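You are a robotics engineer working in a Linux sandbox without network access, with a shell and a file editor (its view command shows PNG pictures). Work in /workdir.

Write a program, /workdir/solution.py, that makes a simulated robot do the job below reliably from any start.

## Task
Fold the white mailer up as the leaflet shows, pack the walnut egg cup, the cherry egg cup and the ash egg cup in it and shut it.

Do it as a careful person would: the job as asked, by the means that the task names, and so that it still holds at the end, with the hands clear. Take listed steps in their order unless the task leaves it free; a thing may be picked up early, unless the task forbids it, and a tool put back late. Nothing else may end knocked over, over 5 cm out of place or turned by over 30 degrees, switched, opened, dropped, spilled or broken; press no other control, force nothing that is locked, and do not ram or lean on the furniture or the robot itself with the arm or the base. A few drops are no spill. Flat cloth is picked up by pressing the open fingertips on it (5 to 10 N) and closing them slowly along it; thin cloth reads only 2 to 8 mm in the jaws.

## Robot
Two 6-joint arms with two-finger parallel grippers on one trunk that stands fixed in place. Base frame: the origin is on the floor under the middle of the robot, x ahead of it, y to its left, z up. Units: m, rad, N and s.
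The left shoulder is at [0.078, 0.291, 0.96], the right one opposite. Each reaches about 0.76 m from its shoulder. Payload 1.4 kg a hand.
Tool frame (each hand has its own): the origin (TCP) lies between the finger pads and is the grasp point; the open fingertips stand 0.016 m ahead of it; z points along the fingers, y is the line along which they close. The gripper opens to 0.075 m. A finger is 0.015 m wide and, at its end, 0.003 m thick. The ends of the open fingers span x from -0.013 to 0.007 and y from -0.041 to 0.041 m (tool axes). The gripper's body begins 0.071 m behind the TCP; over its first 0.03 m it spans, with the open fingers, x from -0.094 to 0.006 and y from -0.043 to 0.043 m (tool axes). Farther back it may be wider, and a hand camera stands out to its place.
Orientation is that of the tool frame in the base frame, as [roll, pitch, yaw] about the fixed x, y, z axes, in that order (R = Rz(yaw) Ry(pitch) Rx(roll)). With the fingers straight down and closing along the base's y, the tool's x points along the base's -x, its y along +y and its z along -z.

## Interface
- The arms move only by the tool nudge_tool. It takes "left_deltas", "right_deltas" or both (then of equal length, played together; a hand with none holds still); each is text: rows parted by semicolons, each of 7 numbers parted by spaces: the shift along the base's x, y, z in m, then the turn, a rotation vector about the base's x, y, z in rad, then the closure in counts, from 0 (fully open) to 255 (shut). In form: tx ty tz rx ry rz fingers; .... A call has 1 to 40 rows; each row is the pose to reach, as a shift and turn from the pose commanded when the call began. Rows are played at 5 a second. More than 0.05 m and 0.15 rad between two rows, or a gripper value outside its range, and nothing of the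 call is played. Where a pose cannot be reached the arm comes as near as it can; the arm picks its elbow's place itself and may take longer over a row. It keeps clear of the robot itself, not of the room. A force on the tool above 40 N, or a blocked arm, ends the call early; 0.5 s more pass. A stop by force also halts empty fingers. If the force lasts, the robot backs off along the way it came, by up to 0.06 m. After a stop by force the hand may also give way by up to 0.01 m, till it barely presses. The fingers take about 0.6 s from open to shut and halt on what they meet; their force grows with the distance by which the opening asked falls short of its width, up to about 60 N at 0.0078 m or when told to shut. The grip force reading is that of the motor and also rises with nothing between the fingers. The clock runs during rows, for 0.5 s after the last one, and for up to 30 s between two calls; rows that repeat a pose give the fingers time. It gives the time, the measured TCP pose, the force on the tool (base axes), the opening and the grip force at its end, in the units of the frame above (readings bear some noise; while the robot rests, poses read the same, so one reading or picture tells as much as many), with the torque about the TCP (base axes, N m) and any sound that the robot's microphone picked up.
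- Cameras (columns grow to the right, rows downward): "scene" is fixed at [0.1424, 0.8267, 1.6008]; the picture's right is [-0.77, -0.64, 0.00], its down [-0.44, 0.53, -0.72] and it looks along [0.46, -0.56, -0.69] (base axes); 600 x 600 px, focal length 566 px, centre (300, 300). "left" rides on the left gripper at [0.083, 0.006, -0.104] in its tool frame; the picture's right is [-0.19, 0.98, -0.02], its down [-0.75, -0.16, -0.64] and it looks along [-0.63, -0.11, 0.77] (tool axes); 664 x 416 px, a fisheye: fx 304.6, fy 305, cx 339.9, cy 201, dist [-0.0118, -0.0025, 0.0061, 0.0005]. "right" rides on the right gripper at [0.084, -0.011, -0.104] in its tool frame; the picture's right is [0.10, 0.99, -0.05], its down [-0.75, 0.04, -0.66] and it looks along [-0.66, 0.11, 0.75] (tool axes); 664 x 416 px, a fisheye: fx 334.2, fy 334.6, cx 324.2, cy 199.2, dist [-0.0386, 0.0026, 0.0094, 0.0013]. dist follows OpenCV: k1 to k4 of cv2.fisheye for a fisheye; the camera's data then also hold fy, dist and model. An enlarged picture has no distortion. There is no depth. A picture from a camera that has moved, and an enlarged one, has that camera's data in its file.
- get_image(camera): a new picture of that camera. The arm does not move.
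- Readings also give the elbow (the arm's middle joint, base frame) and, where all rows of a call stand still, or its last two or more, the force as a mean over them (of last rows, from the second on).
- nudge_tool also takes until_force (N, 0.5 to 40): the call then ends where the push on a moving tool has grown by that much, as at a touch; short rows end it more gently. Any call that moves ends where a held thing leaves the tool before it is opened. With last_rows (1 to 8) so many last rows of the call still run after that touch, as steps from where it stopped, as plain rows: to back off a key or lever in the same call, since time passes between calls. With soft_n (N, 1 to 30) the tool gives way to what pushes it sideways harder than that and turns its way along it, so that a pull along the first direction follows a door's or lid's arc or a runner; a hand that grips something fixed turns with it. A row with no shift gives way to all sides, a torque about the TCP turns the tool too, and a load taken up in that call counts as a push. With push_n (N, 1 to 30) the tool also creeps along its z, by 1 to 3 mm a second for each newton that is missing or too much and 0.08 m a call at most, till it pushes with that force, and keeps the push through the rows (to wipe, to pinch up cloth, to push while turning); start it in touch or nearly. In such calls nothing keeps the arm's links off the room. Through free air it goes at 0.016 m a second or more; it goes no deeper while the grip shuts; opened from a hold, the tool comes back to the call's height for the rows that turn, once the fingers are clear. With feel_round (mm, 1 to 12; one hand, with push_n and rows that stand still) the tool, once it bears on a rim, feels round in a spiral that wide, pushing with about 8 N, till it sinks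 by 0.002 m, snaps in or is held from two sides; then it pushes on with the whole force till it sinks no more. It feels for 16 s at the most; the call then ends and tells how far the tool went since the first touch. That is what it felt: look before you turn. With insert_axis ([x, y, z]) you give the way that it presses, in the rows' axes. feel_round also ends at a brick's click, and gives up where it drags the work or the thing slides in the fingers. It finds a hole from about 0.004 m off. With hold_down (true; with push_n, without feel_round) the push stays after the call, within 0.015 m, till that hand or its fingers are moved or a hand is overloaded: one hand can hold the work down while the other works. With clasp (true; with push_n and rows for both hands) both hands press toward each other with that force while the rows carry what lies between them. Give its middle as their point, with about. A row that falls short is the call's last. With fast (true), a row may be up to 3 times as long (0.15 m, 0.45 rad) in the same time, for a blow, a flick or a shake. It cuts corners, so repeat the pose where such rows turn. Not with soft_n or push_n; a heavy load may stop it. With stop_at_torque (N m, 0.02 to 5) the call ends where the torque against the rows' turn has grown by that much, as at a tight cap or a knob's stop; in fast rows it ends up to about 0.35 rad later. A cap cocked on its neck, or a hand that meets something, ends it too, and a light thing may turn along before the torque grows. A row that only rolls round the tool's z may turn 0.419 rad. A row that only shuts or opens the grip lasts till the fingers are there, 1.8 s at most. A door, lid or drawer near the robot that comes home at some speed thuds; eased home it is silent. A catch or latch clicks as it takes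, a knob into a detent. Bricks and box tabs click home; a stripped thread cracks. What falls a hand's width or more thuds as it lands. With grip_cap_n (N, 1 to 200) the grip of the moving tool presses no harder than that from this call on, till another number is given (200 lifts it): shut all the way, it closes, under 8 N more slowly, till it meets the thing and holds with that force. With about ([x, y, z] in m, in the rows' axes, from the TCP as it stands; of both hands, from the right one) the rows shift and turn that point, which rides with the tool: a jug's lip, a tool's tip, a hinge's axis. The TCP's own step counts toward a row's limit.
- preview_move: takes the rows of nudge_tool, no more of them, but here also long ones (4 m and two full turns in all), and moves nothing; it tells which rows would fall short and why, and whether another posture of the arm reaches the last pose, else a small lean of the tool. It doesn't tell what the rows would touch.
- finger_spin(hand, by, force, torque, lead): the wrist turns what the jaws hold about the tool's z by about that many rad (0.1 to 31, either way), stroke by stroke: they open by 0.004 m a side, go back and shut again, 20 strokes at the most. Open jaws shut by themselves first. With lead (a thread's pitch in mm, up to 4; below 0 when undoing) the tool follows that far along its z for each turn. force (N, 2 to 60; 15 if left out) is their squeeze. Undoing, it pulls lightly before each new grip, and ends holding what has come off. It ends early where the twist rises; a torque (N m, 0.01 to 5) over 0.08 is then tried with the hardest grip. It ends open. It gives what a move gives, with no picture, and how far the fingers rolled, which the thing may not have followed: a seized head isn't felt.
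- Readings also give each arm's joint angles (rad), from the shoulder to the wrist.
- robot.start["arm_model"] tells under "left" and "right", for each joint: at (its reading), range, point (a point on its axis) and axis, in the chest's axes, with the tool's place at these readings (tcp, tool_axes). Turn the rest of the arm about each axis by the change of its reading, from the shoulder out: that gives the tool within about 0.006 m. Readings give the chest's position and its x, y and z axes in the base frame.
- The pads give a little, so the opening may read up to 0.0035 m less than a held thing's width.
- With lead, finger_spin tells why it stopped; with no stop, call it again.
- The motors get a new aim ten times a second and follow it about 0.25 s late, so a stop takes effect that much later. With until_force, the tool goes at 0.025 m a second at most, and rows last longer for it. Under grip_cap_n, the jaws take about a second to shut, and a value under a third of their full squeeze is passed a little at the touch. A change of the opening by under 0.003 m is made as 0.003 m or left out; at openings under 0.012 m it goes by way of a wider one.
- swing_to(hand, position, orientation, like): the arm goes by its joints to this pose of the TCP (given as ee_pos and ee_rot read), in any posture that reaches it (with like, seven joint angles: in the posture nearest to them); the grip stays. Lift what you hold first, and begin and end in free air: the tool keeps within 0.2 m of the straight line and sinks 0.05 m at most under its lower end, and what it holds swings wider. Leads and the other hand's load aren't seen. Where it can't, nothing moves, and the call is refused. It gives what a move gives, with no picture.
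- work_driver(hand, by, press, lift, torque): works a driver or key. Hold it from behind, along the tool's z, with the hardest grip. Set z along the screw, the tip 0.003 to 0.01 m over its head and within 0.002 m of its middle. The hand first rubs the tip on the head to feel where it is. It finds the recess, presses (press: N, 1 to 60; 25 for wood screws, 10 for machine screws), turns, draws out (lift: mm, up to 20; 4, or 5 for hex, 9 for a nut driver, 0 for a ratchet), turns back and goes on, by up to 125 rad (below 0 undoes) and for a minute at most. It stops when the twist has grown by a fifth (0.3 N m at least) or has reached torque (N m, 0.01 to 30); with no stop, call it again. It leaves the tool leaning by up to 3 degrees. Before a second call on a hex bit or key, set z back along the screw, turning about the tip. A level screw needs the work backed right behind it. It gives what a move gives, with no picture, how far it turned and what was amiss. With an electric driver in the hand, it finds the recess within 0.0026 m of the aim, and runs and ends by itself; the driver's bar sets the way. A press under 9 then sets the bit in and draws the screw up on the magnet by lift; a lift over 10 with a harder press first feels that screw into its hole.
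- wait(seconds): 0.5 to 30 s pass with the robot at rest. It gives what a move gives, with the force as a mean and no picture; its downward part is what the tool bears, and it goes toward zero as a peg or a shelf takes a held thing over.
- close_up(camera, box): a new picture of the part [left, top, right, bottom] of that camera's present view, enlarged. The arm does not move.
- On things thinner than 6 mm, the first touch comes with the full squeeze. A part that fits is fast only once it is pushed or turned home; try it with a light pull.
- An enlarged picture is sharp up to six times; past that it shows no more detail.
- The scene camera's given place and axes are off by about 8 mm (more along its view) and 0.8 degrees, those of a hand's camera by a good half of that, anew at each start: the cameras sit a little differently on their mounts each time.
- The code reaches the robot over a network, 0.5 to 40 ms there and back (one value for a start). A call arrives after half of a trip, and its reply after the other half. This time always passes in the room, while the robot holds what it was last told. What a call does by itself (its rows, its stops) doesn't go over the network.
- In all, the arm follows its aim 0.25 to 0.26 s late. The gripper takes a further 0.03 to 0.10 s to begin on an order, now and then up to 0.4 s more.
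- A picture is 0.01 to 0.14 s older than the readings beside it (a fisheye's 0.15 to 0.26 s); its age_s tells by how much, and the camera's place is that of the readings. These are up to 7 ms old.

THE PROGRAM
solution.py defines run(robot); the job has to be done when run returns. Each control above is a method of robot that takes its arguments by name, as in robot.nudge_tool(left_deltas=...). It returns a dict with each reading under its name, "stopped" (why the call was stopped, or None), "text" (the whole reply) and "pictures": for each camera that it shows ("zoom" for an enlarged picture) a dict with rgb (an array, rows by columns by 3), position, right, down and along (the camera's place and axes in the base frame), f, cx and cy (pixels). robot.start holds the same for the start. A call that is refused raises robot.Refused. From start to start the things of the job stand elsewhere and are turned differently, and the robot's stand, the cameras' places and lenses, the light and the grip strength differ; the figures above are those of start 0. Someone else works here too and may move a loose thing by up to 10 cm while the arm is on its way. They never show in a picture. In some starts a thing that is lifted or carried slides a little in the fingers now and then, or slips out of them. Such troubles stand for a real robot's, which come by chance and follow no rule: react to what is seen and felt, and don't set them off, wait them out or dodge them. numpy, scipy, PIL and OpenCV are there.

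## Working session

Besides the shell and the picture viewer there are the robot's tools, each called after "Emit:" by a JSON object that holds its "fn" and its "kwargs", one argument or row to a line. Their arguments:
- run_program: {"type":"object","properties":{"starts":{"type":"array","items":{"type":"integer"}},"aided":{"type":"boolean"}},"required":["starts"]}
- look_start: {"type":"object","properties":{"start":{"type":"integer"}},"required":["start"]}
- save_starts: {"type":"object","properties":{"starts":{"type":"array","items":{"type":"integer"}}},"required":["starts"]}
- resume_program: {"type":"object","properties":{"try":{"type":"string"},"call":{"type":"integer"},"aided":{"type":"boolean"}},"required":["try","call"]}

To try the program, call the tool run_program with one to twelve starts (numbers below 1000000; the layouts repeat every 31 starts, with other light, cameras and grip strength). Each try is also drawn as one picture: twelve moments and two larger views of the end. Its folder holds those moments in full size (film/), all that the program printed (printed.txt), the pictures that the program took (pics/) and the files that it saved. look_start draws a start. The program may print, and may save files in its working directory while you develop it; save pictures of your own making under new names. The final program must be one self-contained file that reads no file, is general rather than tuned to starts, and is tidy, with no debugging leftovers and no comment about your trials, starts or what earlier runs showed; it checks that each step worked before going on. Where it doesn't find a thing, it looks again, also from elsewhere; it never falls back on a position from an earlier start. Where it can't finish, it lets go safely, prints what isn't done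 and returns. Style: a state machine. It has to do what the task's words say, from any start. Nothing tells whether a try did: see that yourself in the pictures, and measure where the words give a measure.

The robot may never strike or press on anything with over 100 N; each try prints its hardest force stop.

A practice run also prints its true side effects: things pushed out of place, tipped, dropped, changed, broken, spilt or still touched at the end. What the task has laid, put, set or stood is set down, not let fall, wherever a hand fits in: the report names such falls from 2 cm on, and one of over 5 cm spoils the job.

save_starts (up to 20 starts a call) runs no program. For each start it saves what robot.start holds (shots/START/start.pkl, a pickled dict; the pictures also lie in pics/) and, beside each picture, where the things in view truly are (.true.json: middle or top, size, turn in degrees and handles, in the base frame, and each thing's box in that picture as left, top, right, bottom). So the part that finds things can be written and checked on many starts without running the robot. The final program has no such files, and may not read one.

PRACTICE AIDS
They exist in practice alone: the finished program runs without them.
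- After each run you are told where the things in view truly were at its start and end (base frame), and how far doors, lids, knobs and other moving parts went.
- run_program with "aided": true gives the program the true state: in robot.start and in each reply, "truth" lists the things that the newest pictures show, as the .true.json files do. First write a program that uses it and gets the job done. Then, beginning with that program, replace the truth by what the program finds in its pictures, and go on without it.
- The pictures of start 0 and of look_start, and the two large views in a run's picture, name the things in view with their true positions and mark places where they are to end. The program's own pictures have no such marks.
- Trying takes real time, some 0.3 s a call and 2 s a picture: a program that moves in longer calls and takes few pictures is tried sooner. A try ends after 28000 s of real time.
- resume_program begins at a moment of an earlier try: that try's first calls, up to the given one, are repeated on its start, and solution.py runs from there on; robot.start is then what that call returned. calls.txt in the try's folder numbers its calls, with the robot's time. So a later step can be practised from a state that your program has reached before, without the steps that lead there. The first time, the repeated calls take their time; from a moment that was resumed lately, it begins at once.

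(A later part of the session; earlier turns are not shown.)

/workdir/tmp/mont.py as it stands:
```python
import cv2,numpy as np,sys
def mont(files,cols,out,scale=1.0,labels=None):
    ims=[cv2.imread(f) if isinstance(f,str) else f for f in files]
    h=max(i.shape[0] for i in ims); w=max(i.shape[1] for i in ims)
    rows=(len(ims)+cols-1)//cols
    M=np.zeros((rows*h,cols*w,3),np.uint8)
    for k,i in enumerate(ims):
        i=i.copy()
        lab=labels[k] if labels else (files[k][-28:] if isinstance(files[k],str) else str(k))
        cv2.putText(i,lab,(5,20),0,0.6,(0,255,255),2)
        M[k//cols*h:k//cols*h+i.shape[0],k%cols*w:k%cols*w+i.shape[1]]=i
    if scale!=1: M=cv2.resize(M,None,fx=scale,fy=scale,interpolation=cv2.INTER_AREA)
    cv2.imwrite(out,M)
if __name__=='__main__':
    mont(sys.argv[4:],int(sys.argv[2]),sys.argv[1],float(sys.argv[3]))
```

```bash
cd /workdir && cat src/50_rig.py
```

```text
# ---------------------------------------------------------------- the robot

class Trouble(Exception):
    """A step did not work out."""


Way = namedtuple("Way", "pose gap force pace", defaults=(0.0, (0, 0, 0), 8.0))


class Belief:
    """A Kalman filter over the arms' errors, the scene camera's error and the mailer's place (x, y, z, yaw)."""
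    PARTS = {"left": slice(0, 54), "right": slice(54, 108), "scene": slice(108, 114), "mailer": slice(114, 118)}
    PASSING = np.array([0.004, 0.002, 0.002, 0.004, 0.004, 0.004])

    def __init__(self):
        def twists(shift, angle):
            return [shift] * 3 + [angle] * 3
        arm = [0.044] * 6 + list(self.PASSING) + twists(5.5, 0.011) + twists(1.1, 0.005) * 5 + twists(1.5, 0.006)
        self.mean = np.zeros(118)
        self.cover = np.diag(np.square(arm * 2 + twists(14, 0.014) + [30, 30, 10, 0.05]))

    def __getitem__(self, part):
        return self.mean[self.PARTS[part]]

    def frame(self):
        return pose(self["mailer"][:3], rotvec(Z * self["mailer"][3]))

    def put(self, frame):
        self["mailer"][:] = [*frame[:3, 3], np.arctan2(frame[1, 0], frame[0, 0])]

    def loosen(self, shift, degrees):
        part = self.PARTS["mailer"]
        self.cover[part, part] += np.diag([shift, shift, 0, np.radians(degrees)]) ** 2

    def travelled(self, side, distance):
        """An arm's passing errors are forgotten as its joints move."""
        index = self.PARTS[side].start + np.arange(6, 12)
        kept = np.exp(-distance / 0.3)
        self.mean[index] *= kept
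        self.cover[index] *= kept
        self.cover[:, index] *= kept
        self.cover[index, index] += (1 - kept ** 2) * self.PASSING ** 2

    def expect(self, camera, sensitivity, pivot):
        """How the state moves a camera against the mailer, and the spread of that motion."""
        model = np.zeros((6, len(self.mean)))
        model[:, self.PARTS[camera]] = sensitivity
        model[:, self.PARTS["mailer"]] = -lever(np.eye(3), self["mailer"][:3], pivot)[:, [0, 1, 2, 5]]
        rocking = lever(np.eye(3), self["mailer"][:3], pivot) * [0.5, 0.5, 0.5, 0.004, 0.004, 0.002]
        return model, model @ self.cover @ model.T + rocking @ rocking.T

    def update(self, model, spread, step, cover):
        gain = self.cover @ model.T @ np.linalg.inv(spread)
        self.mean += gain @ step
        self.cover -= gain @ (spread - cover) @ gain.T
        self.cover = (self.cover + self.cover.T) / 2


class Arm:
    """One arm's readings, its last command and its calibrated kinematics."""
    STIFFNESS = np.array([80, 80, 80, 10, 10, 10]) * 1000.0
    FRICTION = np.array([0.0025, 0.0055, 0.004, 0.0035, 0.004, 0.004])

    def __init__(self, start, side):
        self.side = side
        self.nominal = self.chain = Chain(start, side)
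        self.take(start)
        self.mount = invert(self.read) @ View(start["pictures"][side]).given
        self.sent, self.aim, self.seen_at = self.read, self.q, self.q
        self.sag, self.drag, self.push = np.zeros(6), np.zeros(6), np.zeros(3)
        self.gap, self.lost = OPEN, False

    def take(self, reply):
        turned = Rotation.from_euler("xyz", reply[self.side + "_ee_rot"]).as_matrix()
        self.read = pose(np.array(reply[self.side + "_ee_pos"]) * 1000, turned)
        self.joints = list(reply[self.side + "_joint angles"])
        self.q = np.array(self.joints)[Chain.JOINTS]
        self.opening = reply[self.side + "_opening"] * 1000
        self.force = np.array(reply[self.side + "_contact_force"])

    def lose_track(self, pushing):
        """A call was cut short: the command is guessed from where the arm stands."""
        self.aim, self.push, self.lost = self.q, self.push * pushing, True
        self.sent = self.nominal.forward(self.q + self.give(self.q, self.push))[0]

    def tool(self):
        return self.chain.forward(self.q)[0]

    def aimed(self):
        return self.chain.forward(self.aim)[0]

    def balls(self):
        return self.chain.balls(self.q, self.opening)

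    def give(self, q, push):
        """How far the soft joints yield while the fingertips push with a force."""
        tool, jacobian, _ = self.chain.forward(q)
        return jacobian.T @ np.r_[push, np.cross(tool[:3, :3] @ TIP, push)] / self.STIFFNESS

    def rows(self, ways):
        """Joint angles, gap and fingertip force, five times a second, on straight lines through the ways."""
        rows, q, last, push = [], self.aim, self.aimed(), self.push
        for way in ways:
            step, more = difference(way.pose, last), np.array(way.force) - push
            size = np.linalg.norm(step[:3]) + 3 * np.linalg.norm(more)
            count = int(np.ceil(max(size / way.pace, np.linalg.norm(step[3:]) / min(0.1, way.pace / 70), 1)))
            for k in range(1, count + 1):
                q, miss = self.chain.inverse(moved(last, step * k / count), q)
                if miss > 6:
                    raise Trouble(f"the {self.side} arm can't reach")
                rows.append((q, way.gap, push + more * k / count))
            last, push = way.pose, np.array(way.force, float)
        return rows

    def order(self, rows):
        """The rows as text, allowing for the joints' give, friction and sag."""
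        lines, origin, last = [], self.sent, self.sent
        for q, self.gap, self.push in rows:
            load = self.give(q, self.push)
            self.drag = np.clip(self.drag + (q - self.aim) / 2, -self.FRICTION, self.FRICTION)
            self.aim = q
            step = difference(self.nominal.forward(np.clip(q + load + self.drag + self.sag, *self.chain.limits.T))[0], last)
            last = moved(last, step / max(1, np.linalg.norm(step[:3]) / 49, np.linalg.norm(step[3:]) / 0.145))
            step = difference(last, origin) * [0.001, 0.001, 0.001, 1, 1, 1]
            lines.append(" ".join(f"{v:.5f}" for v in step) + f" {int(round(255 * (1 - self.gap / OPEN)))}")
        self.sent = last
        return ";".join(lines)


class Rig:
    """Moves the arms, takes pictures and keeps track of the mailer."""

    def __init__(self, robot):
        self.robot = robot
        self.arms = {side: Arm(robot.start, side) for side in SIDES}
        self.belief = Belief()
        self.mailer = None
        self.doubt = dict.fromkeys(NAMES[1:], 0.3)
        self.things = np.zeros((0, 4))
        self.heard = ""
        self.first_pictures = robot.start["pictures"]
        self.random = np.random.default_rng(1)
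        self.holding = {}
        self.caution = 45.0

    def play(self, rows, **options):
        """Plays rows for one or both arms; tells whether they all ran."""
        count = max(map(len, rows.values()))
        for first in range(0, count, 40):
            orders = {side + "_deltas": self.arms[side].order((part + part[-1:] * count)[first:min(first + 40, count)])
                      for side, part in rows.items()}
            reply = self.note(self.robot.nudge_tool(**orders, **options))
            for side in rows:
                if reply["stopped"] or side + " hand out of reach" in reply["text"]:
                    self.arms[side].lose_track(pushing=not reply["stopped"])
            if reply["stopped"] or "hand out of reach" in reply["text"]:
                return False
        return True

    def note(self, reply):
        self.heard += reply["text"]
        for arm in self.arms.values():
            arm.take(reply)
        return reply

    def regain_track(self, side):
        """In free air: commands an absolute pose, so that the arm's command is known again."""
        arm = self.arms[side]
        try:
            self.note(self.robot.swing_to(hand=side, position=list(arm.sent[:3, 3] / 1000), like=arm.joints,
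                                          orientation=list(Rotation.from_matrix(arm.sent[:3, :3]).as_euler("xyz"))))
            arm.lost = False
        except self.robot.Refused:
            pass

    def move(self, side, *ways, **options):
        return self.play({side: self.arms[side].rows(ways)}, **options)

    def settle(self, side, within=1.2):
        """In free air: learns the arm's sag until it rests where it is aimed."""
        arm = self.arms[side]
        for _ in range(3):
            if np.linalg.norm(apply(arm.tool(), TIP) - apply(arm.aimed(), TIP)) < within:
                break
            arm.sag = np.clip(arm.sag + arm.aim - arm.q, -0.04, 0.04)
            self.play({side: [(arm.aim, arm.gap, arm.push)]})

    def view(self, camera, picture=None):
        """A new picture, with the camera put where it is believed to be."""
        view = View(picture or self.robot.get_image(camera=camera)["pictures"][camera])
        if camera == "scene":
            where = moved(view.given, self.belief["scene"])
        else:
            arm = self.arms[camera]
            self.belief.travelled(camera, np.linalg.norm(arm.q - arm.seen_at))
            arm.seen_at = arm.q
            self.recalibrate()
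            where = arm.tool() @ arm.mount
        view.put(where, np.vstack([arm.balls() for arm in self.arms.values()]))
        return view

    def recalibrate(self):
        for side, arm in self.arms.items():
            arm.chain = arm.nominal.adjusted(self.belief[side].reshape(9, 6))

    def fit(self, camera, view):
        """Finds the mailer in a view and learns from it; gives the fit, or None."""
        if camera == "scene":
            pivot, sensitivity = view.camera[:3, 3], np.eye(6)
        else:
            arm = self.arms[camera]
            pivot, sensitivity = arm.tool()[:3, 3], arm.chain.sensitivity(arm.q)
        model, spread = self.belief.expect(camera, sensitivity, pivot)
        fit = Fit(view, self.mailer, pivot, spread, self.doubt)
        if not fit.solve():
            view.camera = fit.first_camera
            return None
        self.belief.update(model, spread, fit.step, fit.cover[:6, :6])
        self.recalibrate()
        view.camera = self.belief.frame() @ invert(fit.mailer.frame) @ view.camera
        self.mailer = Mailer(self.belief.frame(), fit.mailer.angles)
        self.doubt = dict(zip(NAMES[1:], np.maximum(np.degrees(np.sqrt(np.diag(fit.cover)[6:])), 0.3)))
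        return fit

    def look(self, camera):
        return self.fit(camera, self.view(camera))

    def expect(self, angles, doubt):
        self.mailer = self.mailer.folded(angles)
        self.doubt.update(dict.fromkeys(angles, doubt))

    def rests_at(self, frame, shift, degrees):
        """The mailer has been moved along the table to about this frame."""
        self.belief.put(pose([*frame[:2, 3], self.mailer.frame[2, 3]], frame[:3, :3]))
        self.belief.loosen(shift, degrees)
        self.mailer = Mailer(self.belief.frame(), self.mailer.angles)

    def elbow_room(self, balls):
        """How far an arm stays from the robot's platform."""
        return (np.hypot(np.maximum(balls[:, 0] - 165, 0), np.maximum(balls[:, 2] - 900, 0)) - balls[:, 3]).min()

    def room(self, balls):
        """How far an arm stays from the table, the robot's platform and the things around."""
        body = balls[balls[:, 3] > 9]
        gap = (body[:, 2] - body[:, 3]).min() - self.mailer.frame[2, 3]
        return min(gap, self.elbow_room(balls), ball_gap(balls, self.things))

    def route(self, side, goal, gap):
        """Rows through free air to the joint angles goal."""
        arm = self.arms[side]
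        other = self.arms[OTHER[side]].balls()

        def clearance(q):
            balls = arm.chain.balls(q, max(gap, arm.gap))
            return min(self.room(balls), (balls[:, 2] - balls[:, 3]).min() - self.mailer.frame[2, 3] - 5,
                       ball_gap(balls, other) - 8, self.mailer.gap(balls))

        def line(a, b):
            count = int(np.ceil(max(np.abs(b - a) @ [17, 15, 13, 9, 7, 5] / 1.4, np.abs(b - a).max() / 0.1, 1)))
            return [a + (b - a) * (k + 1) / count for k in range(count)]

        def lifted(q, height, outward):
            tool = arm.chain.forward(q)[0]
            return arm.chain.inverse(shifted(tool, [-0.2 * height, -SIGN[side] * outward, height]), q, 0.05)[0]

        need = min(22, clearance(arm.aim) - 2, clearance(goal) - 2)
        detours = sorted(itertools.product((0, 50, 110, 180), (0, 80, 180), repeat=2), key=sum)
        for a, b, c, d in detours:
            stops = [arm.aim, lifted(arm.aim, a, b), lifted(goal, c, d), goal]
            path = [q for p, n in zip(stops, stops[1:]) if n is goal or np.abs(n - p).max() > 1e-3 for q in line(p, n)]
            if all(clearance(q) > need for q in path[2::4] + path):
                return [(q, gap, np.zeros(3)) for q in path]
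        raise Trouble(f"no free way for the {side} arm")

    def travel(self, side, goal, gap):
        for _ in range(2):
            if self.play({side: self.route(side, goal, gap)}):
                if self.arms[side].lost:
                    self.regain_track(side)
                return
        raise Trouble(f"the {side} arm was stopped on its way")

    def posture(self, side, tool, margin=0.06):
        """Joint angles for a tool pose, well inside the arm's range, or None."""
        arm = self.arms[side]
        near = arm.nominal.guess(tool)
        if np.abs(near - np.clip(near, *arm.chain.limits.T)).max() > 0.2:
            return None
        q, miss = arm.chain.inverse(tool, near, margin)
        return q if miss < 0.5 and q[2] > 0.62 else None
```

```bash
cd /workdir && cat src/60_hands.py
```

```text
# ---------------------------------------------------------------- what the hands can do

Key = namedtuple("Key", "way mailer touching")
Plan = namedtuple("Plan", "margin option q swept")


def leaning(toward, degrees, camera):
    """Tool axes with the fingers down, the hand leaning toward one side and its camera on another."""
    return turn(np.cross(Z, unit(toward)), degrees) @ axes(-Z, camera)


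def attitude(side, toward, lean, camera):
    """The same in the mailer's axes, for either side: bearings count from outward (0) by the front (90)."""
    outward, sense = X * SIGN[side], -SIGN[side]
    return leaning(turn(Z, sense * toward) @ outward, lean, turn(Z, sense * camera) @ outward)


def tip_at(point, r, tip=TIP):
    return pose(point - r @ tip, r)


def moving(crease):
    return [name for name, carried in zip(NAMES, CARRIED[crease]) if carried]


def backed(mailer, name, spot, r):
    """The shut hand (axes r) with its tip behind a spot of a panel, moved off until it just touches; and how far."""
    placed = mailer.placement(name)
    tool = tip_at(apply(placed, [spot[0], spot[1], 0]), r)
    skin = apply(invert(placed) @ tool, FINGER_SKIN)
    under = panel_at(skin)
    depth = skin[(under >= 0) & CARRIED[name][under], 2].max(initial=0)
    return shifted(tool, -depth * placed[:3, 2]), depth


class Hands(Rig):
    ENOUGH = 8.0

    def rate(self, side, keys, option=None):
        """How much room an arm has all through a motion; None if it can't make it."""
        arm, margin, swept, first = self.arms[side], 99.0, [], None
        for way, mailer, touching in keys:
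            q = self.posture(side, way.pose)
            if q is None:
                return None
            loaded = q + arm.give(q, np.array(way.force, float))
            if (loaded < arm.chain.limits[:, 0]).any() or (loaded > arm.chain.limits[:, 1]).any():
                return None
            first = q if first is None else first
            balls = arm.chain.balls(q, way.gap)
            margin = min(margin, self.room(balls) - 4, mailer.gap(balls, touching))
            margin = min(margin, self.elbow_room(arm.nominal.balls(loaded, way.gap)))
            swept.append(balls)
        return Plan(margin, option, first, np.vstack(swept))

    def plans(self, side, motion, options, others=None, count=1):
        """The first options under which a motion has room enough, else the roomiest."""
        found = []
        for option in options:
            plan = self.rate(side, motion(*option), option)
            if plan and others is not None:
                plan = plan._replace(margin=min(plan.margin, ball_gap(plan.swept, others) - 10))
            found += [plan] if plan else []
            if sum(p.margin >= self.ENOUGH for p in found) >= count:
                break
        return sorted(found, key=lambda p: -min(p.margin, self.ENOUGH))[:count]

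    def park(self, side):
        self.let_go(side)
        spot = [290, -SIGN[side] * 520, self.mailer.frame[2, 3] + 230]
        self.travel(side, self.posture(side, pose(spot, leaning(-X, 15, -X))), self.arms[side].gap)

    def vantage(self, side, target, worth, ranges=(190, 330)):
        """Takes a hand to where worth(view, q) is highest among random views of a target."""
        arm, best = self.arms[side], None
        other = self.arms[OTHER[side]].balls()
        view = View(self.first_pictures[side])
        for _ in range(150):
            lean, roll = self.random.uniform(0, 360, 2)
            r = leaning(turn(Z, lean) @ X, self.random.uniform(0, 60), turn(Z, roll) @ X)
            sight = r @ arm.mount[:3, :3] @ unit([self.random.uniform(-0.3, 0.3), -0.25, 1])
            tool = tip_at(target - self.random.uniform(*ranges) * sight, r, arm.mount[:3, 3])
            q = self.posture(side, tool) if tool[2, 3] > self.mailer.frame[2, 3] + 50 + self.caution else None
            if q is None:
                continue
            balls = arm.chain.balls(q, OPEN)
            if min(self.room(balls), self.mailer.gap(balls), ball_gap(balls, other) - 10) > 15 + self.caution:
                view.put(tool @ arm.mount, np.vstack([balls, other]))
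                value = worth(view, q)
                best = (value, q) if best is None or value > best[0] else best
        if best is None:
            raise Trouble(f"the {side} hand finds no place to look from")
        self.travel(side, best[1], OPEN)

    def pressing(self, side, spot, toward, lean, camera, force=18):
        """The shut fingertips pressing on a spot of the flat card."""
        r = attitude(side, toward, lean, camera)
        corner = TIP + X * 6 * np.clip(-8 * r[2, 0], -1, 1)
        tool = self.mailer.frame @ tip_at([*spot, CARD], r, corner)
        return [Way(shifted(tool, Z * 70), pace=25), Way(shifted(tool, Z * 10), pace=15), Way(tool, pace=5),
                Way(tool, force=-Z * force)]

    def press_options(self, spots):
        return [(spot, toward, lean, camera) for lean in (25, 38, 12) for spot in spots
                for toward in (30, 0, 65, -30) for camera in (90, 45, 0, 135, 180)]

    def hold(self, side, plan):
        self.let_go(side)
        self.travel(side, plan.q, 0)
        ways = self.pressing(side, *plan.option)
        self.move(side, *ways[:2])
        self.settle(side, 2.5)
        self.move(side, *ways[2:])
        self.holding[side] = plan.option

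    def let_go(self, side):
        if self.holding.pop(side, None):
            arm = self.arms[side]
            self.move(side, Way(arm.tool()), Way(shifted(arm.tool(), Z * 15)), Way(shifted(arm.tool(), Z * 70), pace=20))

    def team(self, side, motion, options, spots):
        """Plans a motion for one hand, has the other press the card down, and takes the first to its start."""
        helper, best = OTHER[side], None
        for work in self.plans(side, motion, options, count=4):
            states = [key.mailer for key in motion(*work.option)]

            def press(*option):
                ways = self.pressing(helper, *option)
                return [Key(ways[0], states[0], ())] + [Key(ways[-1], state, ()) for state in states[::-2]]

            kept = [self.holding[helper]] if helper in self.holding and self.holding[helper][0] in spots else []
            for held in self.plans(helper, press, kept + self.press_options(spots), work.swept):
                if best is None or min(work.margin, held.margin) > best[0]:
                    best = min(work.margin, held.margin), work, held
            if best and best[0] >= min(self.ENOUGH, work.margin):
                break
        if best is None or best[0] < -4:
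            raise Trouble("the arms have no room for a fold")
        _, work, held = best
        self.let_go(side)
        if self.holding.get(helper) != held.option:
            if ball_gap(self.arms[side].balls(), held.swept) < 25:
                self.park(side)
            self.hold(helper, held)
        self.travel(side, work.q, motion(*work.option)[0].way.gap)
        self.settle(side)
        return work.option

    def alone(self, side, motion, options):
        """Plans a motion for one hand and takes it to its start."""
        plans = self.plans(side, motion, options)
        if not plans or plans[0].margin < -4:
            raise Trouble(f"the {side} arm has no room")
        self.let_go(side)
        if ball_gap(self.arms[OTHER[side]].balls(), plans[0].swept) < 25:
            self.park(OTHER[side])
        self.travel(side, plans[0].q, motion(*plans[0].option)[0].way.gap)
        self.settle(side)
        return plans[0].option

    def follow(self, side, keys):
        return self.move(side, *(key.way for key in keys))

    def dragging(self, frames, spot, roll, tilt):
        """Both open fingertips press on the card and slide it through the frames."""
        toward = turn(Z, roll) @ X
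        grip = tip_at([*spot, CARD], leaning(toward, tilt, toward), TIP + X * 6 * np.sign(tilt))
        start = self.mailer.frame @ grip
        ways = [Way(shifted(start, Z * 60), OPEN, pace=25), Way(shifted(start, Z * 8), OPEN, pace=15), Way(start, OPEN, pace=4)]
        return [Key(way, self.mailer, ()) for way in ways] + \
            [Key(Way(frame @ grip, OPEN, -9 * Z), Mailer(frame, self.mailer.angles), ()) for frame in [self.mailer.frame, *frames]]

    def drag(self, side, frames, spots):
        arm = self.arms[side]
        options = [(spot, roll, tilt) for tilt in (0, 20, -20) for spot in spots for roll in range(0, 360, 30)]
        keys = self.dragging(frames, *self.alone(side, lambda *option: self.dragging(frames, *option), options))
        self.follow(side, keys[:4])
        grip = invert(self.mailer.frame) @ arm.tool()
        self.follow(side, keys[4:])
        for _ in range(2):
            lag = difference(frames[-1] @ grip, arm.tool()) * [1, 1, 0, 0, 0, 1]
            if np.linalg.norm(lag[:3]) > 3 or abs(lag[5]) > 0.02:
                self.move(side, Way(moved(arm.aimed(), lag), OPEN, -9 * Z))
        self.rests_at(arm.tool() @ invert(grip), 8, 4)
        self.move(side, Way(arm.tool(), OPEN, -9 * Z), Way(arm.tool(), OPEN), Way(shifted(arm.tool(), Z * 15), OPEN),
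                  Way(shifted(arm.tool(), Z * 90), OPEN, pace=20))

    def forking(self, x, toward, tilt, lean, goal):
        """One open finger reaches under the overhanging front wall and folds it up."""
        r = turn(X, lean) @ leaning(toward * X, tilt, toward * X)
        corner = TIP + [6 * np.sign(tilt), -OPEN / 2 * np.sign(r[1, 1]), 0]
        frame, panel, down = self.mailer.frame, PANELS["front"], turn(X, lean) @ -Z

        def key(angle, push=0.0, off=(0, 0, 0), pace=4):
            out = turn(panel.axis, angle) @ panel.out
            point = panel.at + x * X + WALL * out + 9 * (down if angle < 90 - lean else -out) + off
            force = -push * out + np.cross(panel.axis, out) * 1.2 * (angle > 0 and not np.any(off))
            return Key(Way(frame @ tip_at(point, r, corner), OPEN, frame[:3, :3] @ force, pace),
                       self.mailer.folded({"front": angle}), moving("front"))

        return [key(0, off=[0, -10, 40], pace=15), key(0, off=[0, -10, 0], pace=8), key(0, 3), key(15, 3), key(30, 2), key(45, 1),
                key(65), key(90), key(goal), key(70, off=[0, -3, 3]), key(70, off=[0, -6, 50], pace=12)]

    def pinching(self, name, states, spot, heading, flip, reach=45):
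        """The jaws pass round a panel (fingers along heading in its plane), shut, and lead it through the states."""
        along = turn(Z, heading) @ X
        grip = tip_at([*spot, CARD / 2], axes(along, flip * np.cross(Z, along)))
        tool = states[0].placement(name) @ grip
        ways = [Way(tool @ pose(-reach * Z), 30, pace=15), Way(tool, 30), Way(tool, 14)]
        return [Key(way, states[0], [name]) for way in ways] + \
            [Key(Way(state.placement(name) @ grip), state, [name]) for state in states]

    def unpinch(self, side, reach=45):
        tool = self.arms[side].tool()
        self.move(side, Way(tool), Way(tool, 14), Way(tool, 30), Way(tool @ pose(-reach * Z), 30))

    def sweeping(self, crease, spot, angles, first, last):
        """The shut fingers push a panel round its crease, while the hand turns from one attitude to another."""
        keys = []
        for share, angle in zip(np.linspace(0, 1, len(angles)), angles):
            state = self.mailer.folded({crease: angle})
            r = self.mailer.frame[:3, :3] @ rotvec(share * logrot(last @ first.T)) @ first
            keys.append(Key(Way(backed(state, crease, spot, r)[0], pace=6), state, [crease]))
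        return [Key(Way(keys[0].way.pose @ pose(-65 * Z), pace=15), self.mailer, ())] + keys
```

```bash
cd /workdir && cat dev/dbg.py dev/dry.py dev/lib.py dev/x1.py dev/x2.py dev/x3.py mk.sh res.sh tmp/search.py
```

```text
# ---- development harness
import pickle, time, os, builtins, traceback
np.set_printoptions(precision=1, suppress=True, linewidth=200)
_out = open("out.txt", "w")
def say(*a): builtins.print(*a, file=_out, flush=True)
LONG = {"front": "front wall", "back": "back wall", "lid": "lid", "tuck": "tuck flap"}
for _s in SIDES: LONG.update({_s + " front ear": _s + " front ear", _s + " back ear": _s + " back ear", _s + " outer": _s + " outer wall", _s + " top": _s + " wall top", _s + " inner": _s + " inner wall", _s + " wing": _s + " lid wing"})
def short(n): return n if " " not in n else "".join(w[0] for w in n.split())
class Spy:
    def __init__(self, robot):
        self.r, self.start, self.Refused, self.n, self.last, self.truth, self.age = robot, robot.start, robot.Refused, 0, robot.start, {}, {}
        self.moved = 0
    def note(self, r):
        for t in r.get("truth") or []:
            n = t["name"].replace("white mailer ", ""); self.truth[n] = t; self.age[n] = self.n
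    def __getattr__(self, name):
        def call(**kw):
            r = getattr(self.r, name)(**kw); self.n += 1; self.last = r; self.note(r); self.moved = self.moved if name in ("get_image", "close_up") else self.n
            odd = [l[-170:] for l in r["text"].split("\n") if any(w in l for w in ("reach", "sound", "heard", "click", "thud", "stopped", "blocked"))]
            if odd: say("   !!", self.n, *odd)
            return r
        return call
def tell(g, tag="", side=None):
    r = g.robot; m = r.truth.get("white mailer"); f = g.mailer.frame; s = ""
    if side:
        a = g.arms[side]; s = f"{side[0]} tip={apply(invert(f) @ a.tool(), TIP)} aim={apply(invert(f) @ a.aimed(), TIP)} F={(f[:3,:3].T @ a.force).round(0)} o={a.opening:.0f} "
    if m: s += f"box={(np.array(m['centre']) * 1000).round().astype(int)},{m['yaw']:.0f},{m['tilt']} "
    if not side: s += f"est={f[:3,3]},{g.mailer.yaw():.1f} "
    for n in NAMES[1:]:
        t = r.truth.get(LONG[n]); fresh = t is not None and r.age[LONG[n]] >= r.moved; e = g.mailer.angles[n]
        key = (round(t['now']) if fresh else None, None if side else round(e))
        old = g.__dict__.setdefault("told", {}).get(n, (0, 0))
        if any(k is not None and abs(k - o) > 1 for k, o in zip(key, old)) or (fresh and not side and abs(t['now'] - e) > 3):
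            s += f" {short(n)}=" + (f"{t['now']:.0f}" if fresh else "?") + ("" if side else f"/{e:.0f}" + (f"~{g.doubt[n]:.0f}" if g.doubt[n] > 2 else ""))
            g.told[n] = tuple(o if k is None else k for k, o in zip(key, old))
    say(f"[{r.n}] {tag} {s}")
def overlay(view, mailer, name):
    im = cv2.resize(view.rgb[:, :, ::-1].astype(np.uint8), None, fx=1, fy=1)
    o = Outline(view, mailer)
    for p, w in zip(o.pixel, o.found()):
        cv2.circle(im, tuple(np.round(p * 8).astype(int)), 6, (0, 200, 0) if w > .4 else (0, 0, 255), -1, cv2.LINE_AA, 3)
    cv2.imwrite(name + ".jpg", im, [cv2.IMWRITE_JPEG_QUALITY, 92])
_fit = Rig.fit
def _spy_fit(self, camera, view):
    name = f"v{self.robot.n:03d}{camera[0]}"
    pickle.dump(dict(camera=camera, view={k: (v.astype(np.uint8) if k == "rgb" else v) for k, v in view.__dict__.items() if k != "pale"}, state=freeze(self), truth=self.robot.truth, age={k: self.robot.n - v for k, v in self.robot.age.items()}), open(name + ".pkl", "wb"))
    if CHEAT: cheat(self)
    t0 = time.time(); fit = _fit(self, camera, view)
    overlay(view, self.mailer, name)
    tell(self, f"look {camera[0]} " + (f"{fit.found.mean():.2f}x{len(fit.found)}" if fit else "FAILED") + f" {time.time()-t0:.1f}s")
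    return fit
Rig.fit = _spy_fit
def freeze(g):
    d = {k: v for k, v in g.__dict__.items() if k not in ("robot", "arms", "belief", "mailer", "heard")}
    d["first_pictures"] = {c: {**p, "rgb": np.shape(p["rgb"])} for c, p in g.first_pictures.items()}
    return dict(rest=d, mean=g.belief.mean, cover=g.belief.cover, angles=g.mailer.angles,
                arms={s: {k: v for k, v in a.__dict__.items() if k not in ("chain", "nominal")} for s, a in g.arms.items()},
                chains={s: a.nominal.__dict__ for s, a in g.arms.items()})
def thaw(cls, robot, d):
    g = cls.__new__(cls); g.__dict__.update(d["rest"]); g.robot, g.heard, g.belief, g.arms = robot, "", Belief(), {}
    g.belief.mean, g.belief.cover = d["mean"].copy(), d["cover"].copy(); g.mailer = Mailer(g.belief.frame(), d["angles"])
    for s in SIDES:
        a = g.arms[s] = Arm.__new__(Arm); a.lost = False; a.__dict__.update(d["arms"][s]); a.nominal = Chain.__new__(Chain); a.nominal.__dict__.update(d["chains"][s])
    g.recalibrate()
    g.first_pictures = {c: {**p, "rgb": np.zeros(p["rgb"], np.uint8)} for c, p in g.first_pictures.items()}
    return g
def mark(g, tag):
    pickle.dump(freeze(g), open(f"state_{g.robot.n}.pkl", "wb")); say(f"=== MARK {tag} call {g.robot.n}")
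def zoom(g, radius=190, height=50):
    v = View(g.first_pictures["scene"]); v.camera = moved(v.given, g.belief["scene"]); p = g.mailer.frame[:3, 3] + Z * height
    c = v.project(p); h = v.focal[0] * radius / np.linalg.norm(p - v.camera[:3, 3]); c = np.clip(c, h, 600 - h)
    pic = g.robot.close_up(camera="scene", box=[int(c[0] - h), int(c[1] - h), int(c[0] + h), int(c[1] + h)])["pictures"]["zoom"]
    cv2.imwrite(f"z{g.robot.n:03d}.jpg", np.asarray(pic["rgb"])[:, :, ::-1])
    return pic

_plans = Hands.plans
def _spy_plans(self, side, motion, options, others=None, count=1):
    t0 = time.time(); r = _plans(self, side, motion, options, others, count)
    if VERBOSE: say("     plan", side[0], [(round(p.margin), tuple(o for o in p.option if not isinstance(o, np.ndarray))) for p in r[:2]], f"{time.time()-t0:.1f}s")
    return r
Hands.plans = _spy_plans
VERBOSE = True
CHEAT = False
def stepwise(g, side, keys, tag="", first=0):
    for i, k in enumerate(keys):
        if i < first: continue
        g.move(side, *([kk.way for kk in keys[:i + 1]] if i == first else [k.way])); tell(g, f"{tag}{i}", side)
def run(robot):
    spy = Spy(robot)
    if RESUME:
        import base64, zlib
        g = thaw(Job, spy, pickle.loads(zlib.decompress(base64.b64decode(RESUME[1])))); spy.n = RESUME[0]
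    else:
        g = Job(spy)
    spy.note(robot.start)
    try:
        experiment(g)
    except Exception:
        say(traceback.format_exc()[-700:])
    if g.mailer: mark(g, "end")
def begin(g):
    m = g.robot.truth["white mailer"]
    g.belief.put(pose(np.array(m["centre"]) * 1000 + [10, -15, 3], turn(Z, m["yaw"] + 2))); g.mailer = Mailer(g.belief.frame())
    f = pose(np.array(m["centre"]) * 1000)
    g.things = np.array([[*apply(f, [x, s * y, z]), 40] for s in (-1, 1) for y in (205, 260, 320, 380) for x, z in ((235, 0), (270, 70), (305, 140), (340, 220))])
    for s in SIDES:
        g.calibrate(s); say("mount", g.arms[s].mount[:3, 3])
    g.caution = 0
    mark(g, "calibrated")

def cheat(g):
    r = g.robot
    g.expect({n: r.truth[LONG[n]]["now"] for n in NAMES[1:] if LONG[n] in r.truth and r.age[LONG[n]] >= r.moved}, 1.0)
def peek(g, side, radius=200):
    g.belief.loosen(3, 2); pic = zoom(g, radius); v = g.view(side); cheat(g); g.fit(side, v); cheat(g)
def ang(g, *names):
    """true angles of some creases, by zooming on them until they are listed"""
    out = []
    for n in names:
        r = g.robot
        if r.age.get(LONG[n], -9) < r.moved:
            v = View(g.first_pictures["scene"]); v.camera = moved(v.given, g.belief["scene"])
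            c = v.project(apply(g.mailer.placement(n), [*PANELS[n].outline.mean(0), 0]))
            r.close_up(camera="scene", box=[int(c[0] - 14), int(c[1] - 14), int(c[0] + 14), int(c[1] + 14)])
        for cam in SIDES:
            if r.age.get(LONG[n], -9) < r.moved: r.get_image(camera=cam)
        out.append(f"{short(n)}={r.truth[LONG[n]]['now']:.0f}" if r.age.get(LONG[n], -9) >= r.moved else short(n) + "=?")
    return " ".join(out)
def cups_as_things(g):
    g.things = np.array([[*np.array(t["centre"]) * 1000, 28] for n, t in g.robot.truth.items() if n.endswith("egg cup") and "centre" in t] + [[0, 0, 0, 1]])
"""kinematic dry run of solution.py (debug build, resumed state): catches planning errors without the simulator"""
import os, sys, pickle, base64, zlib
os.makedirs('/tmp/dry', exist_ok=True); os.chdir('/tmp/dry')
exec(compile(open('/workdir/solution.py').read(), '/workdir/solution.py', 'exec'))
class Fake:
    class Refused(Exception): pass
    def __init__(s):
        g = thaw(Job, None, pickle.loads(zlib.decompress(base64.b64decode(RESUME[1])))); s.a = g.arms; s.p = g.first_pictures; s.start = s.reply()
    def reply(s):
        r = dict(text="", stopped=None, pictures={**s.p, "zoom": s.p["scene"]})
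        for n, a in s.a.items():
            t = a.nominal.forward(a.q)[0]
            r.update({n + "_ee_pos": t[:3, 3] / 1000, n + "_ee_rot": Rotation.from_matrix(t[:3, :3]).as_euler("xyz"), n + "_joint angles": np.insert(a.q, 2, 0), n + "_opening": max(a.gap, 1) / 1000, n + "_contact_force": np.zeros(3), n + "_grasp_force": 0})
        return r
    def nudge_tool(s, **k):
        for n, a in s.a.items():
            if n + "_deltas" in k: a.q, a.gap = G.arms[n].aim, G.arms[n].gap
        return s.reply()
    def __getattr__(s, n): return lambda **k: s.reply()
_thaw = thaw
def thaw(*a):
    global G; G = _thaw(*a); return G
Rig.fit = lambda *a, **k: True
ang = zoom = peek = overlay = tell = lambda *a, **k: ""
run(Fake()); print(open('out.txt').read()[-int(sys.argv[1] if len(sys.argv) > 1 else 2500):])
"""offline access to the modules in src/"""
import sys, json, pickle, glob, os, re
for _f in sorted(glob.glob('/workdir/src/*.py')):
    exec(compile(open(_f).read(), _f, 'exec'))
np.set_printoptions(precision=2, suppress=True, linewidth=200)
def picture(f):
    f = f.replace('.png', '')
    c = json.load(open(f + '.json'))
    c['rgb'] = cv2.imread(f + '.png')[:, :, ::-1].copy()
    return c
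def reading(r, s): return pose(np.array(r[s + '_ee_pos']) * 1000, Rotation.from_euler('xyz', r[s + '_ee_rot']).as_matrix())
def draw(view, mailer, scale=1, reach=3):
    im = cv2.resize(view.rgb[:, :, ::-1].astype(np.uint8), None, fx=scale, fy=scale, interpolation=cv2.INTER_CUBIC)
    o = Outline(view, mailer)
    if len(o.index):
        d, w = o.measure(reach)
        for p, dd, ww in zip(o.pixel, d, w):
            cv2.circle(im, tuple(np.round(((p + .5) * scale - .5) * 8).astype(int)), 8, (0, 200, 0) if ww > .5 and abs(dd) < 1.5 else (0, 0, 255), -1, cv2.LINE_AA, 3)
    return im
def grid(ims, cols, out='/workdir/tmp/m.png'):
    h = max(i.shape[0] for i in ims); w = max(i.shape[1] for i in ims)
    rows = -(-len(ims) // cols)
    m = np.zeros((rows * h, cols * w, 3), np.uint8)
    for k, i in enumerate(ims):
        m[k // cols * h:k // cols * h + i.shape[0], k % cols * w:k % cols * w + i.shape[1]] = i
    cv2.imwrite(out, m)
def load_state(f):
    src = open('/workdir/dev/dbg.py').read(); ns = globals()
    exec(src[src.index('def thaw('):src.index('def mark(')], ns)
    d = pickle.load(open(f, 'rb'))
    return ns['thaw'](Job, None, d.get('state', d))
CHEAT = True
def experiment(g):
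    def mo2(): return [Key(Way(tip_at(apply(g.mailer.folded({"front": a}).placement("front"), [45, -100, 0]) + h * Z, g.mailer.frame[:3, :3] @ attitude("right", 0, 20, 0)), 20), g.mailer, ["front"]) for a, h in ((87, 50), (87, 0), (65, 0), (36, 0), (72, 0), (72, 50))]
    g.follow("right", mo2(*g.team("right", mo2, [()], [(-70, 0)])))
    g.expect({"front": 74}, 3); say(ang(g, "front")); cheat(g)
    for side in SIDES[::-1]:
      for name, sv, options in (("front ear", -1, [((t, 30, c), (20, 32, 80)) for c in (10, 30) for t in (40, 20, 0) ]), ("back ear", 1, [((15, 42, 100), (40, 33, 95)), ((25, 52, 118), (75, 40, 95))])):
        name = side + " " + name; wall = name.split()[1]
        mo = lambda a, b: g.sweeping(name, (130 * SIGN[side], sv * 72), np.linspace(g.mailer.angles[name] - 20, 150, 7), attitude(side, *a), attitude(side, *b))
        o = g.team(side, mo, options, [(-70 * SIGN[side], 0), (-50 * SIGN[side], 0)]); g.look(side)
        keys = mo(*o)
        g.follow(side, keys[:2]); tell(g, "start", side)
        for i in (3, 5, 7):
            g.follow(side, keys[i - 1:i + 1]); tell(g, ang(g, name, wall), side)
        g.robot.wait(seconds=10); g.expect({name: 88}, 3)
        g.follow(side, keys[:3:-1]); g.move(side, Way(keys[4].way.pose @ pose(-70 * Z))); tell(g, "rest " + ang(g, name, wall), side); g.look(side)
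      zoom(g)
    g.park("left"); g.let_go("right"); peek(g, "right"); mark(g, "ears")
VERBOSE = False
def trial(g, side, tilt, lean, gap, steps, spot=(-202.3, 0), out=-X, way=-1, names=("left outer wall", "left wall top", "left inner wall")):
    along = way * np.cross(out, Z)
    r = turn(np.cross(Z, out), lean) @ leaning(along, tilt, along)
    corner = TIP + [6 * np.sign(tilt), gap / 2 * np.sign(r[:, 1] @ out), 0]; edge = np.array([*spot, 0.]); a = g.arms[side]
    W = lambda p, f, pace=4: Way(g.mailer.frame @ tip_at(p, r, corner), gap, g.mailer.frame[:3, :3] @ (f + 0 * Z), pace)
    def at():
        p = apply(invert(g.mailer.frame) @ a.tool(), corner) - edge; return f"({-p@out:.1f},{p[2]:.1f},F{(g.mailer.frame[:3,:3].T@a.force)@out:.0f})"
    g.move(side, W(edge + 15 * out + 20 * Z, 0, 15)); g.settle(side); _fit(g, side, g.view(side))
    s = f"tilt {tilt} lean {lean} gap {gap}: "
    for d, h, down, push in steps:
        g.move(side, W(edge - d * out + h * Z, -push * out - down * Z))
        if h != 8: s += at() + "/".join(f"{g.robot.truth[n]['now']:.1f}" for n in names) + " "
    say(s)
    g.move(side, W(edge + 14 * Z, 0), W(edge + 12 * out + 20 * Z, 0, 10))

def experiment(g):
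    motion = lambda *o: g.prising("back", (-128.6, 185), -X, 10, *o)
    o = g.team("left", motion, [(-1, 25, 7)], [(40, 30)])
    for push in (3, 5):
        steps = [(-6, 8, 0, 0), (-6, 1, 2, 0), (0, 1, 1, 2), (0, 1, 1, push), (0, 1, 0, push), (0, 4, 0, push), (0, 7, 0, push), (0, 12, 0, push), (0, 18, 0, push)]
        trial(g, "left", 25, 8, 40, steps, (-128.6, 190), names=("back wall", "left lid wing"))
        trial(g, "left", 35, 8, 40, steps, (-79, 250), names=("back wall", "left lid wing"))
        trial(g, "left", 10, 8, 40, steps, (-143, 85), names=("back wall", "left back ear"))
CHEAT = True
def experiment(g):
    side, other = "left", "right"
    def mo2(u,h,f): return g.pinching("front",[g.mailer, g.mailer.rolled(side,11)],(u,-80),h,f)
    o2 = g.alone(other, mo2, [(u,h,f) for u in (40,) for h in (110,125,140,90) for f in (1,-1)])
    g.look(other); k2 = mo2(*o2); g.follow(other, k2); tell(g, "rolled", other)
    m = g.mailer
    def mo(v, h, f, c): return g.pinching(side + " inner", [m.rolled(side, 11).folded({side + " top": c, side + " inner": c})] + [m.folded({side + " outer": a, side + " top": b, side + " inner": b}) for a, b in ((25, c), (55, 5), (88, 5), (91, 20))], (-178, v), h, f)
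    p = g.plans(side, mo, [(v, h, f, c) for c in (5, 12, 20) for v in (-20,) for h in (0, 20, 40) for f in (1, -1)], g.arms[other].balls())[0]; k = mo(*p.option)
    g.travel(side, p.q, 30); g.settle(side); overlay(g.view(side), m.rolled(side, 11), "y1")
    g.follow(side, k[:4]); tell(g, "pinched", side)
    g.play({other: g.arms[other].rows([k2[3].way._replace(force=-4 * Z)]), side: g.arms[side].rows([k[4].way])})
    for kk in k[5:]:
        g.move(side, kk.way); tell(g, ang(g, "left outer", "left top", "left inner"), side)
    zoom(g); mark(g, "outer up")
#!/bin/bash
# ./mk.sh dev/eN.py [runs/X/state_N.pkl]  -> solution.py with the debug harness
cd /workdir; cat src/*.py dev/dbg.py "$1" > solution.py
if [ -n "$2" ]; then python3 -c "
import sys,base64,zlib,re
f=sys.argv[1]; print('RESUME = (%s, %r)'%(re.search(r'state_(\d+)',f)[1],base64.b64encode(zlib.compress(open(f,'rb').read())).decode()))" $2 >> solution.py; else echo "RESUME = None" >> solution.py; fi
python3 -m py_compile solution.py
#!/bin/bash
cd /workdir; d=$(./last.sh); cat $d/out.txt; python3 tmp/mont.py tmp/m.png ${2:-3} ${3:-0.7} $(ls $d/${1:-[yz]}*.jpg)
import sys; sys.path.insert(0,'dev')
from lib import *
g=load_state('runs/025_start13/state_101.pkl'); g.things=np.zeros((0,4))
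g.belief.mean[:108]=0; g.recalibrate()
POSES=[pose([x,0,740],turn(Z,-90)) for x in (350,430)]
def score(side,motion,angles,o,extra=None):
    worst=99
    for f in POSES:
        g.mailer=Mailer(f,angles); arm=g.arms[side]
        keys=motion(*o)
        for way,m,t in keys:
            q=arm.nominal.guess(way.pose); lim=arm.nominal.limits
            slack=min((q-lim[:,0]).min(),(lim[:,1]-q).min(),q[2]-.6)
            b=arm.nominal.balls(q,way.gap)
            behind=(f[0,3]+185-b[:,0]-b[:,3])[b[:,2]-b[:,3]<1010].min()
            worst=min(worst,(slack-.08)*80,g.room(b)-4,m.gap(b,t),behind)
    return worst-(extra(keys,o) if extra else 0)
def search(side,motion,angles,lo,hi,extra=None,n=300,seeds=3,cap=16):
    rnd=np.random.default_rng(0); lo,hi=np.array(lo,float),np.array(hi,float)
    f=lambda o:score(side,motion,angles,o,extra)
    pop=sorted(((f(o),tuple(o)) for o in rnd.uniform(lo,hi,(n,len(lo)))),reverse=True)[:seeds]
    for v,o in pop:
        o=np.array(o)
        for k in range(250):
            c=np.clip(o+rnd.normal(size=len(o))*(hi-lo)*.08*(1-k/280),lo,hi); w=f(c)
            if w>v: v,o=w,c
        print(f"  {v:.1f} (room {score(side,motion,angles,o):.1f})",o.round().astype(int))
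if __name__=='__main__':
  for name,sv in (("left front ear",-1),("left back ear",1)):
    print(name)
    spot=(-130,sv*76)
    mo=lambda *o:g.sweeping(name,spot,np.linspace(-15,150,7),attitude("left",*o[:3]),attitude("left",*o[3:]))
    def extra(keys,o): return .7*max(-apply(invert(k.mailer.placement(name))@k.way.pose,TIP)[2]*w for k,w in zip(keys,(.3,.5,.8,1,1,1,1)))
    search("left",mo,{"front":82,"back":82,"left front ear":88},[-40,0,-20]*2,[140,55,200]*2,extra)
```

```bash
cd /workdir
ls runs/031_start13 | head -50; ls start0/pics; python3 tmp/mont.py tmp/m.png 2 1 start0/pics/000_scene.png $(ls runs/031_start13/z*.jpg | tail -1)
```

```text
calls.txt
film
film.png
out.txt
pics
printed.txt
solution.py
state_215.pkl
v162r.jpg
v162r.pkl
v170r.jpg
v170r.pkl
v175r.jpg
v175r.pkl
v183r.jpg
v183r.pkl
v191l.jpg
v191l.pkl
v199l.jpg
v199l.pkl
v202l.jpg
v202l.pkl
v210l.jpg
v210l.pkl
v215r.jpg
v215r.pkl
z184.jpg
z211.jpg
z214.jpg
000_left.json
000_left.png
000_right.json
000_right.png
000_scene.json
000_scene.png
```

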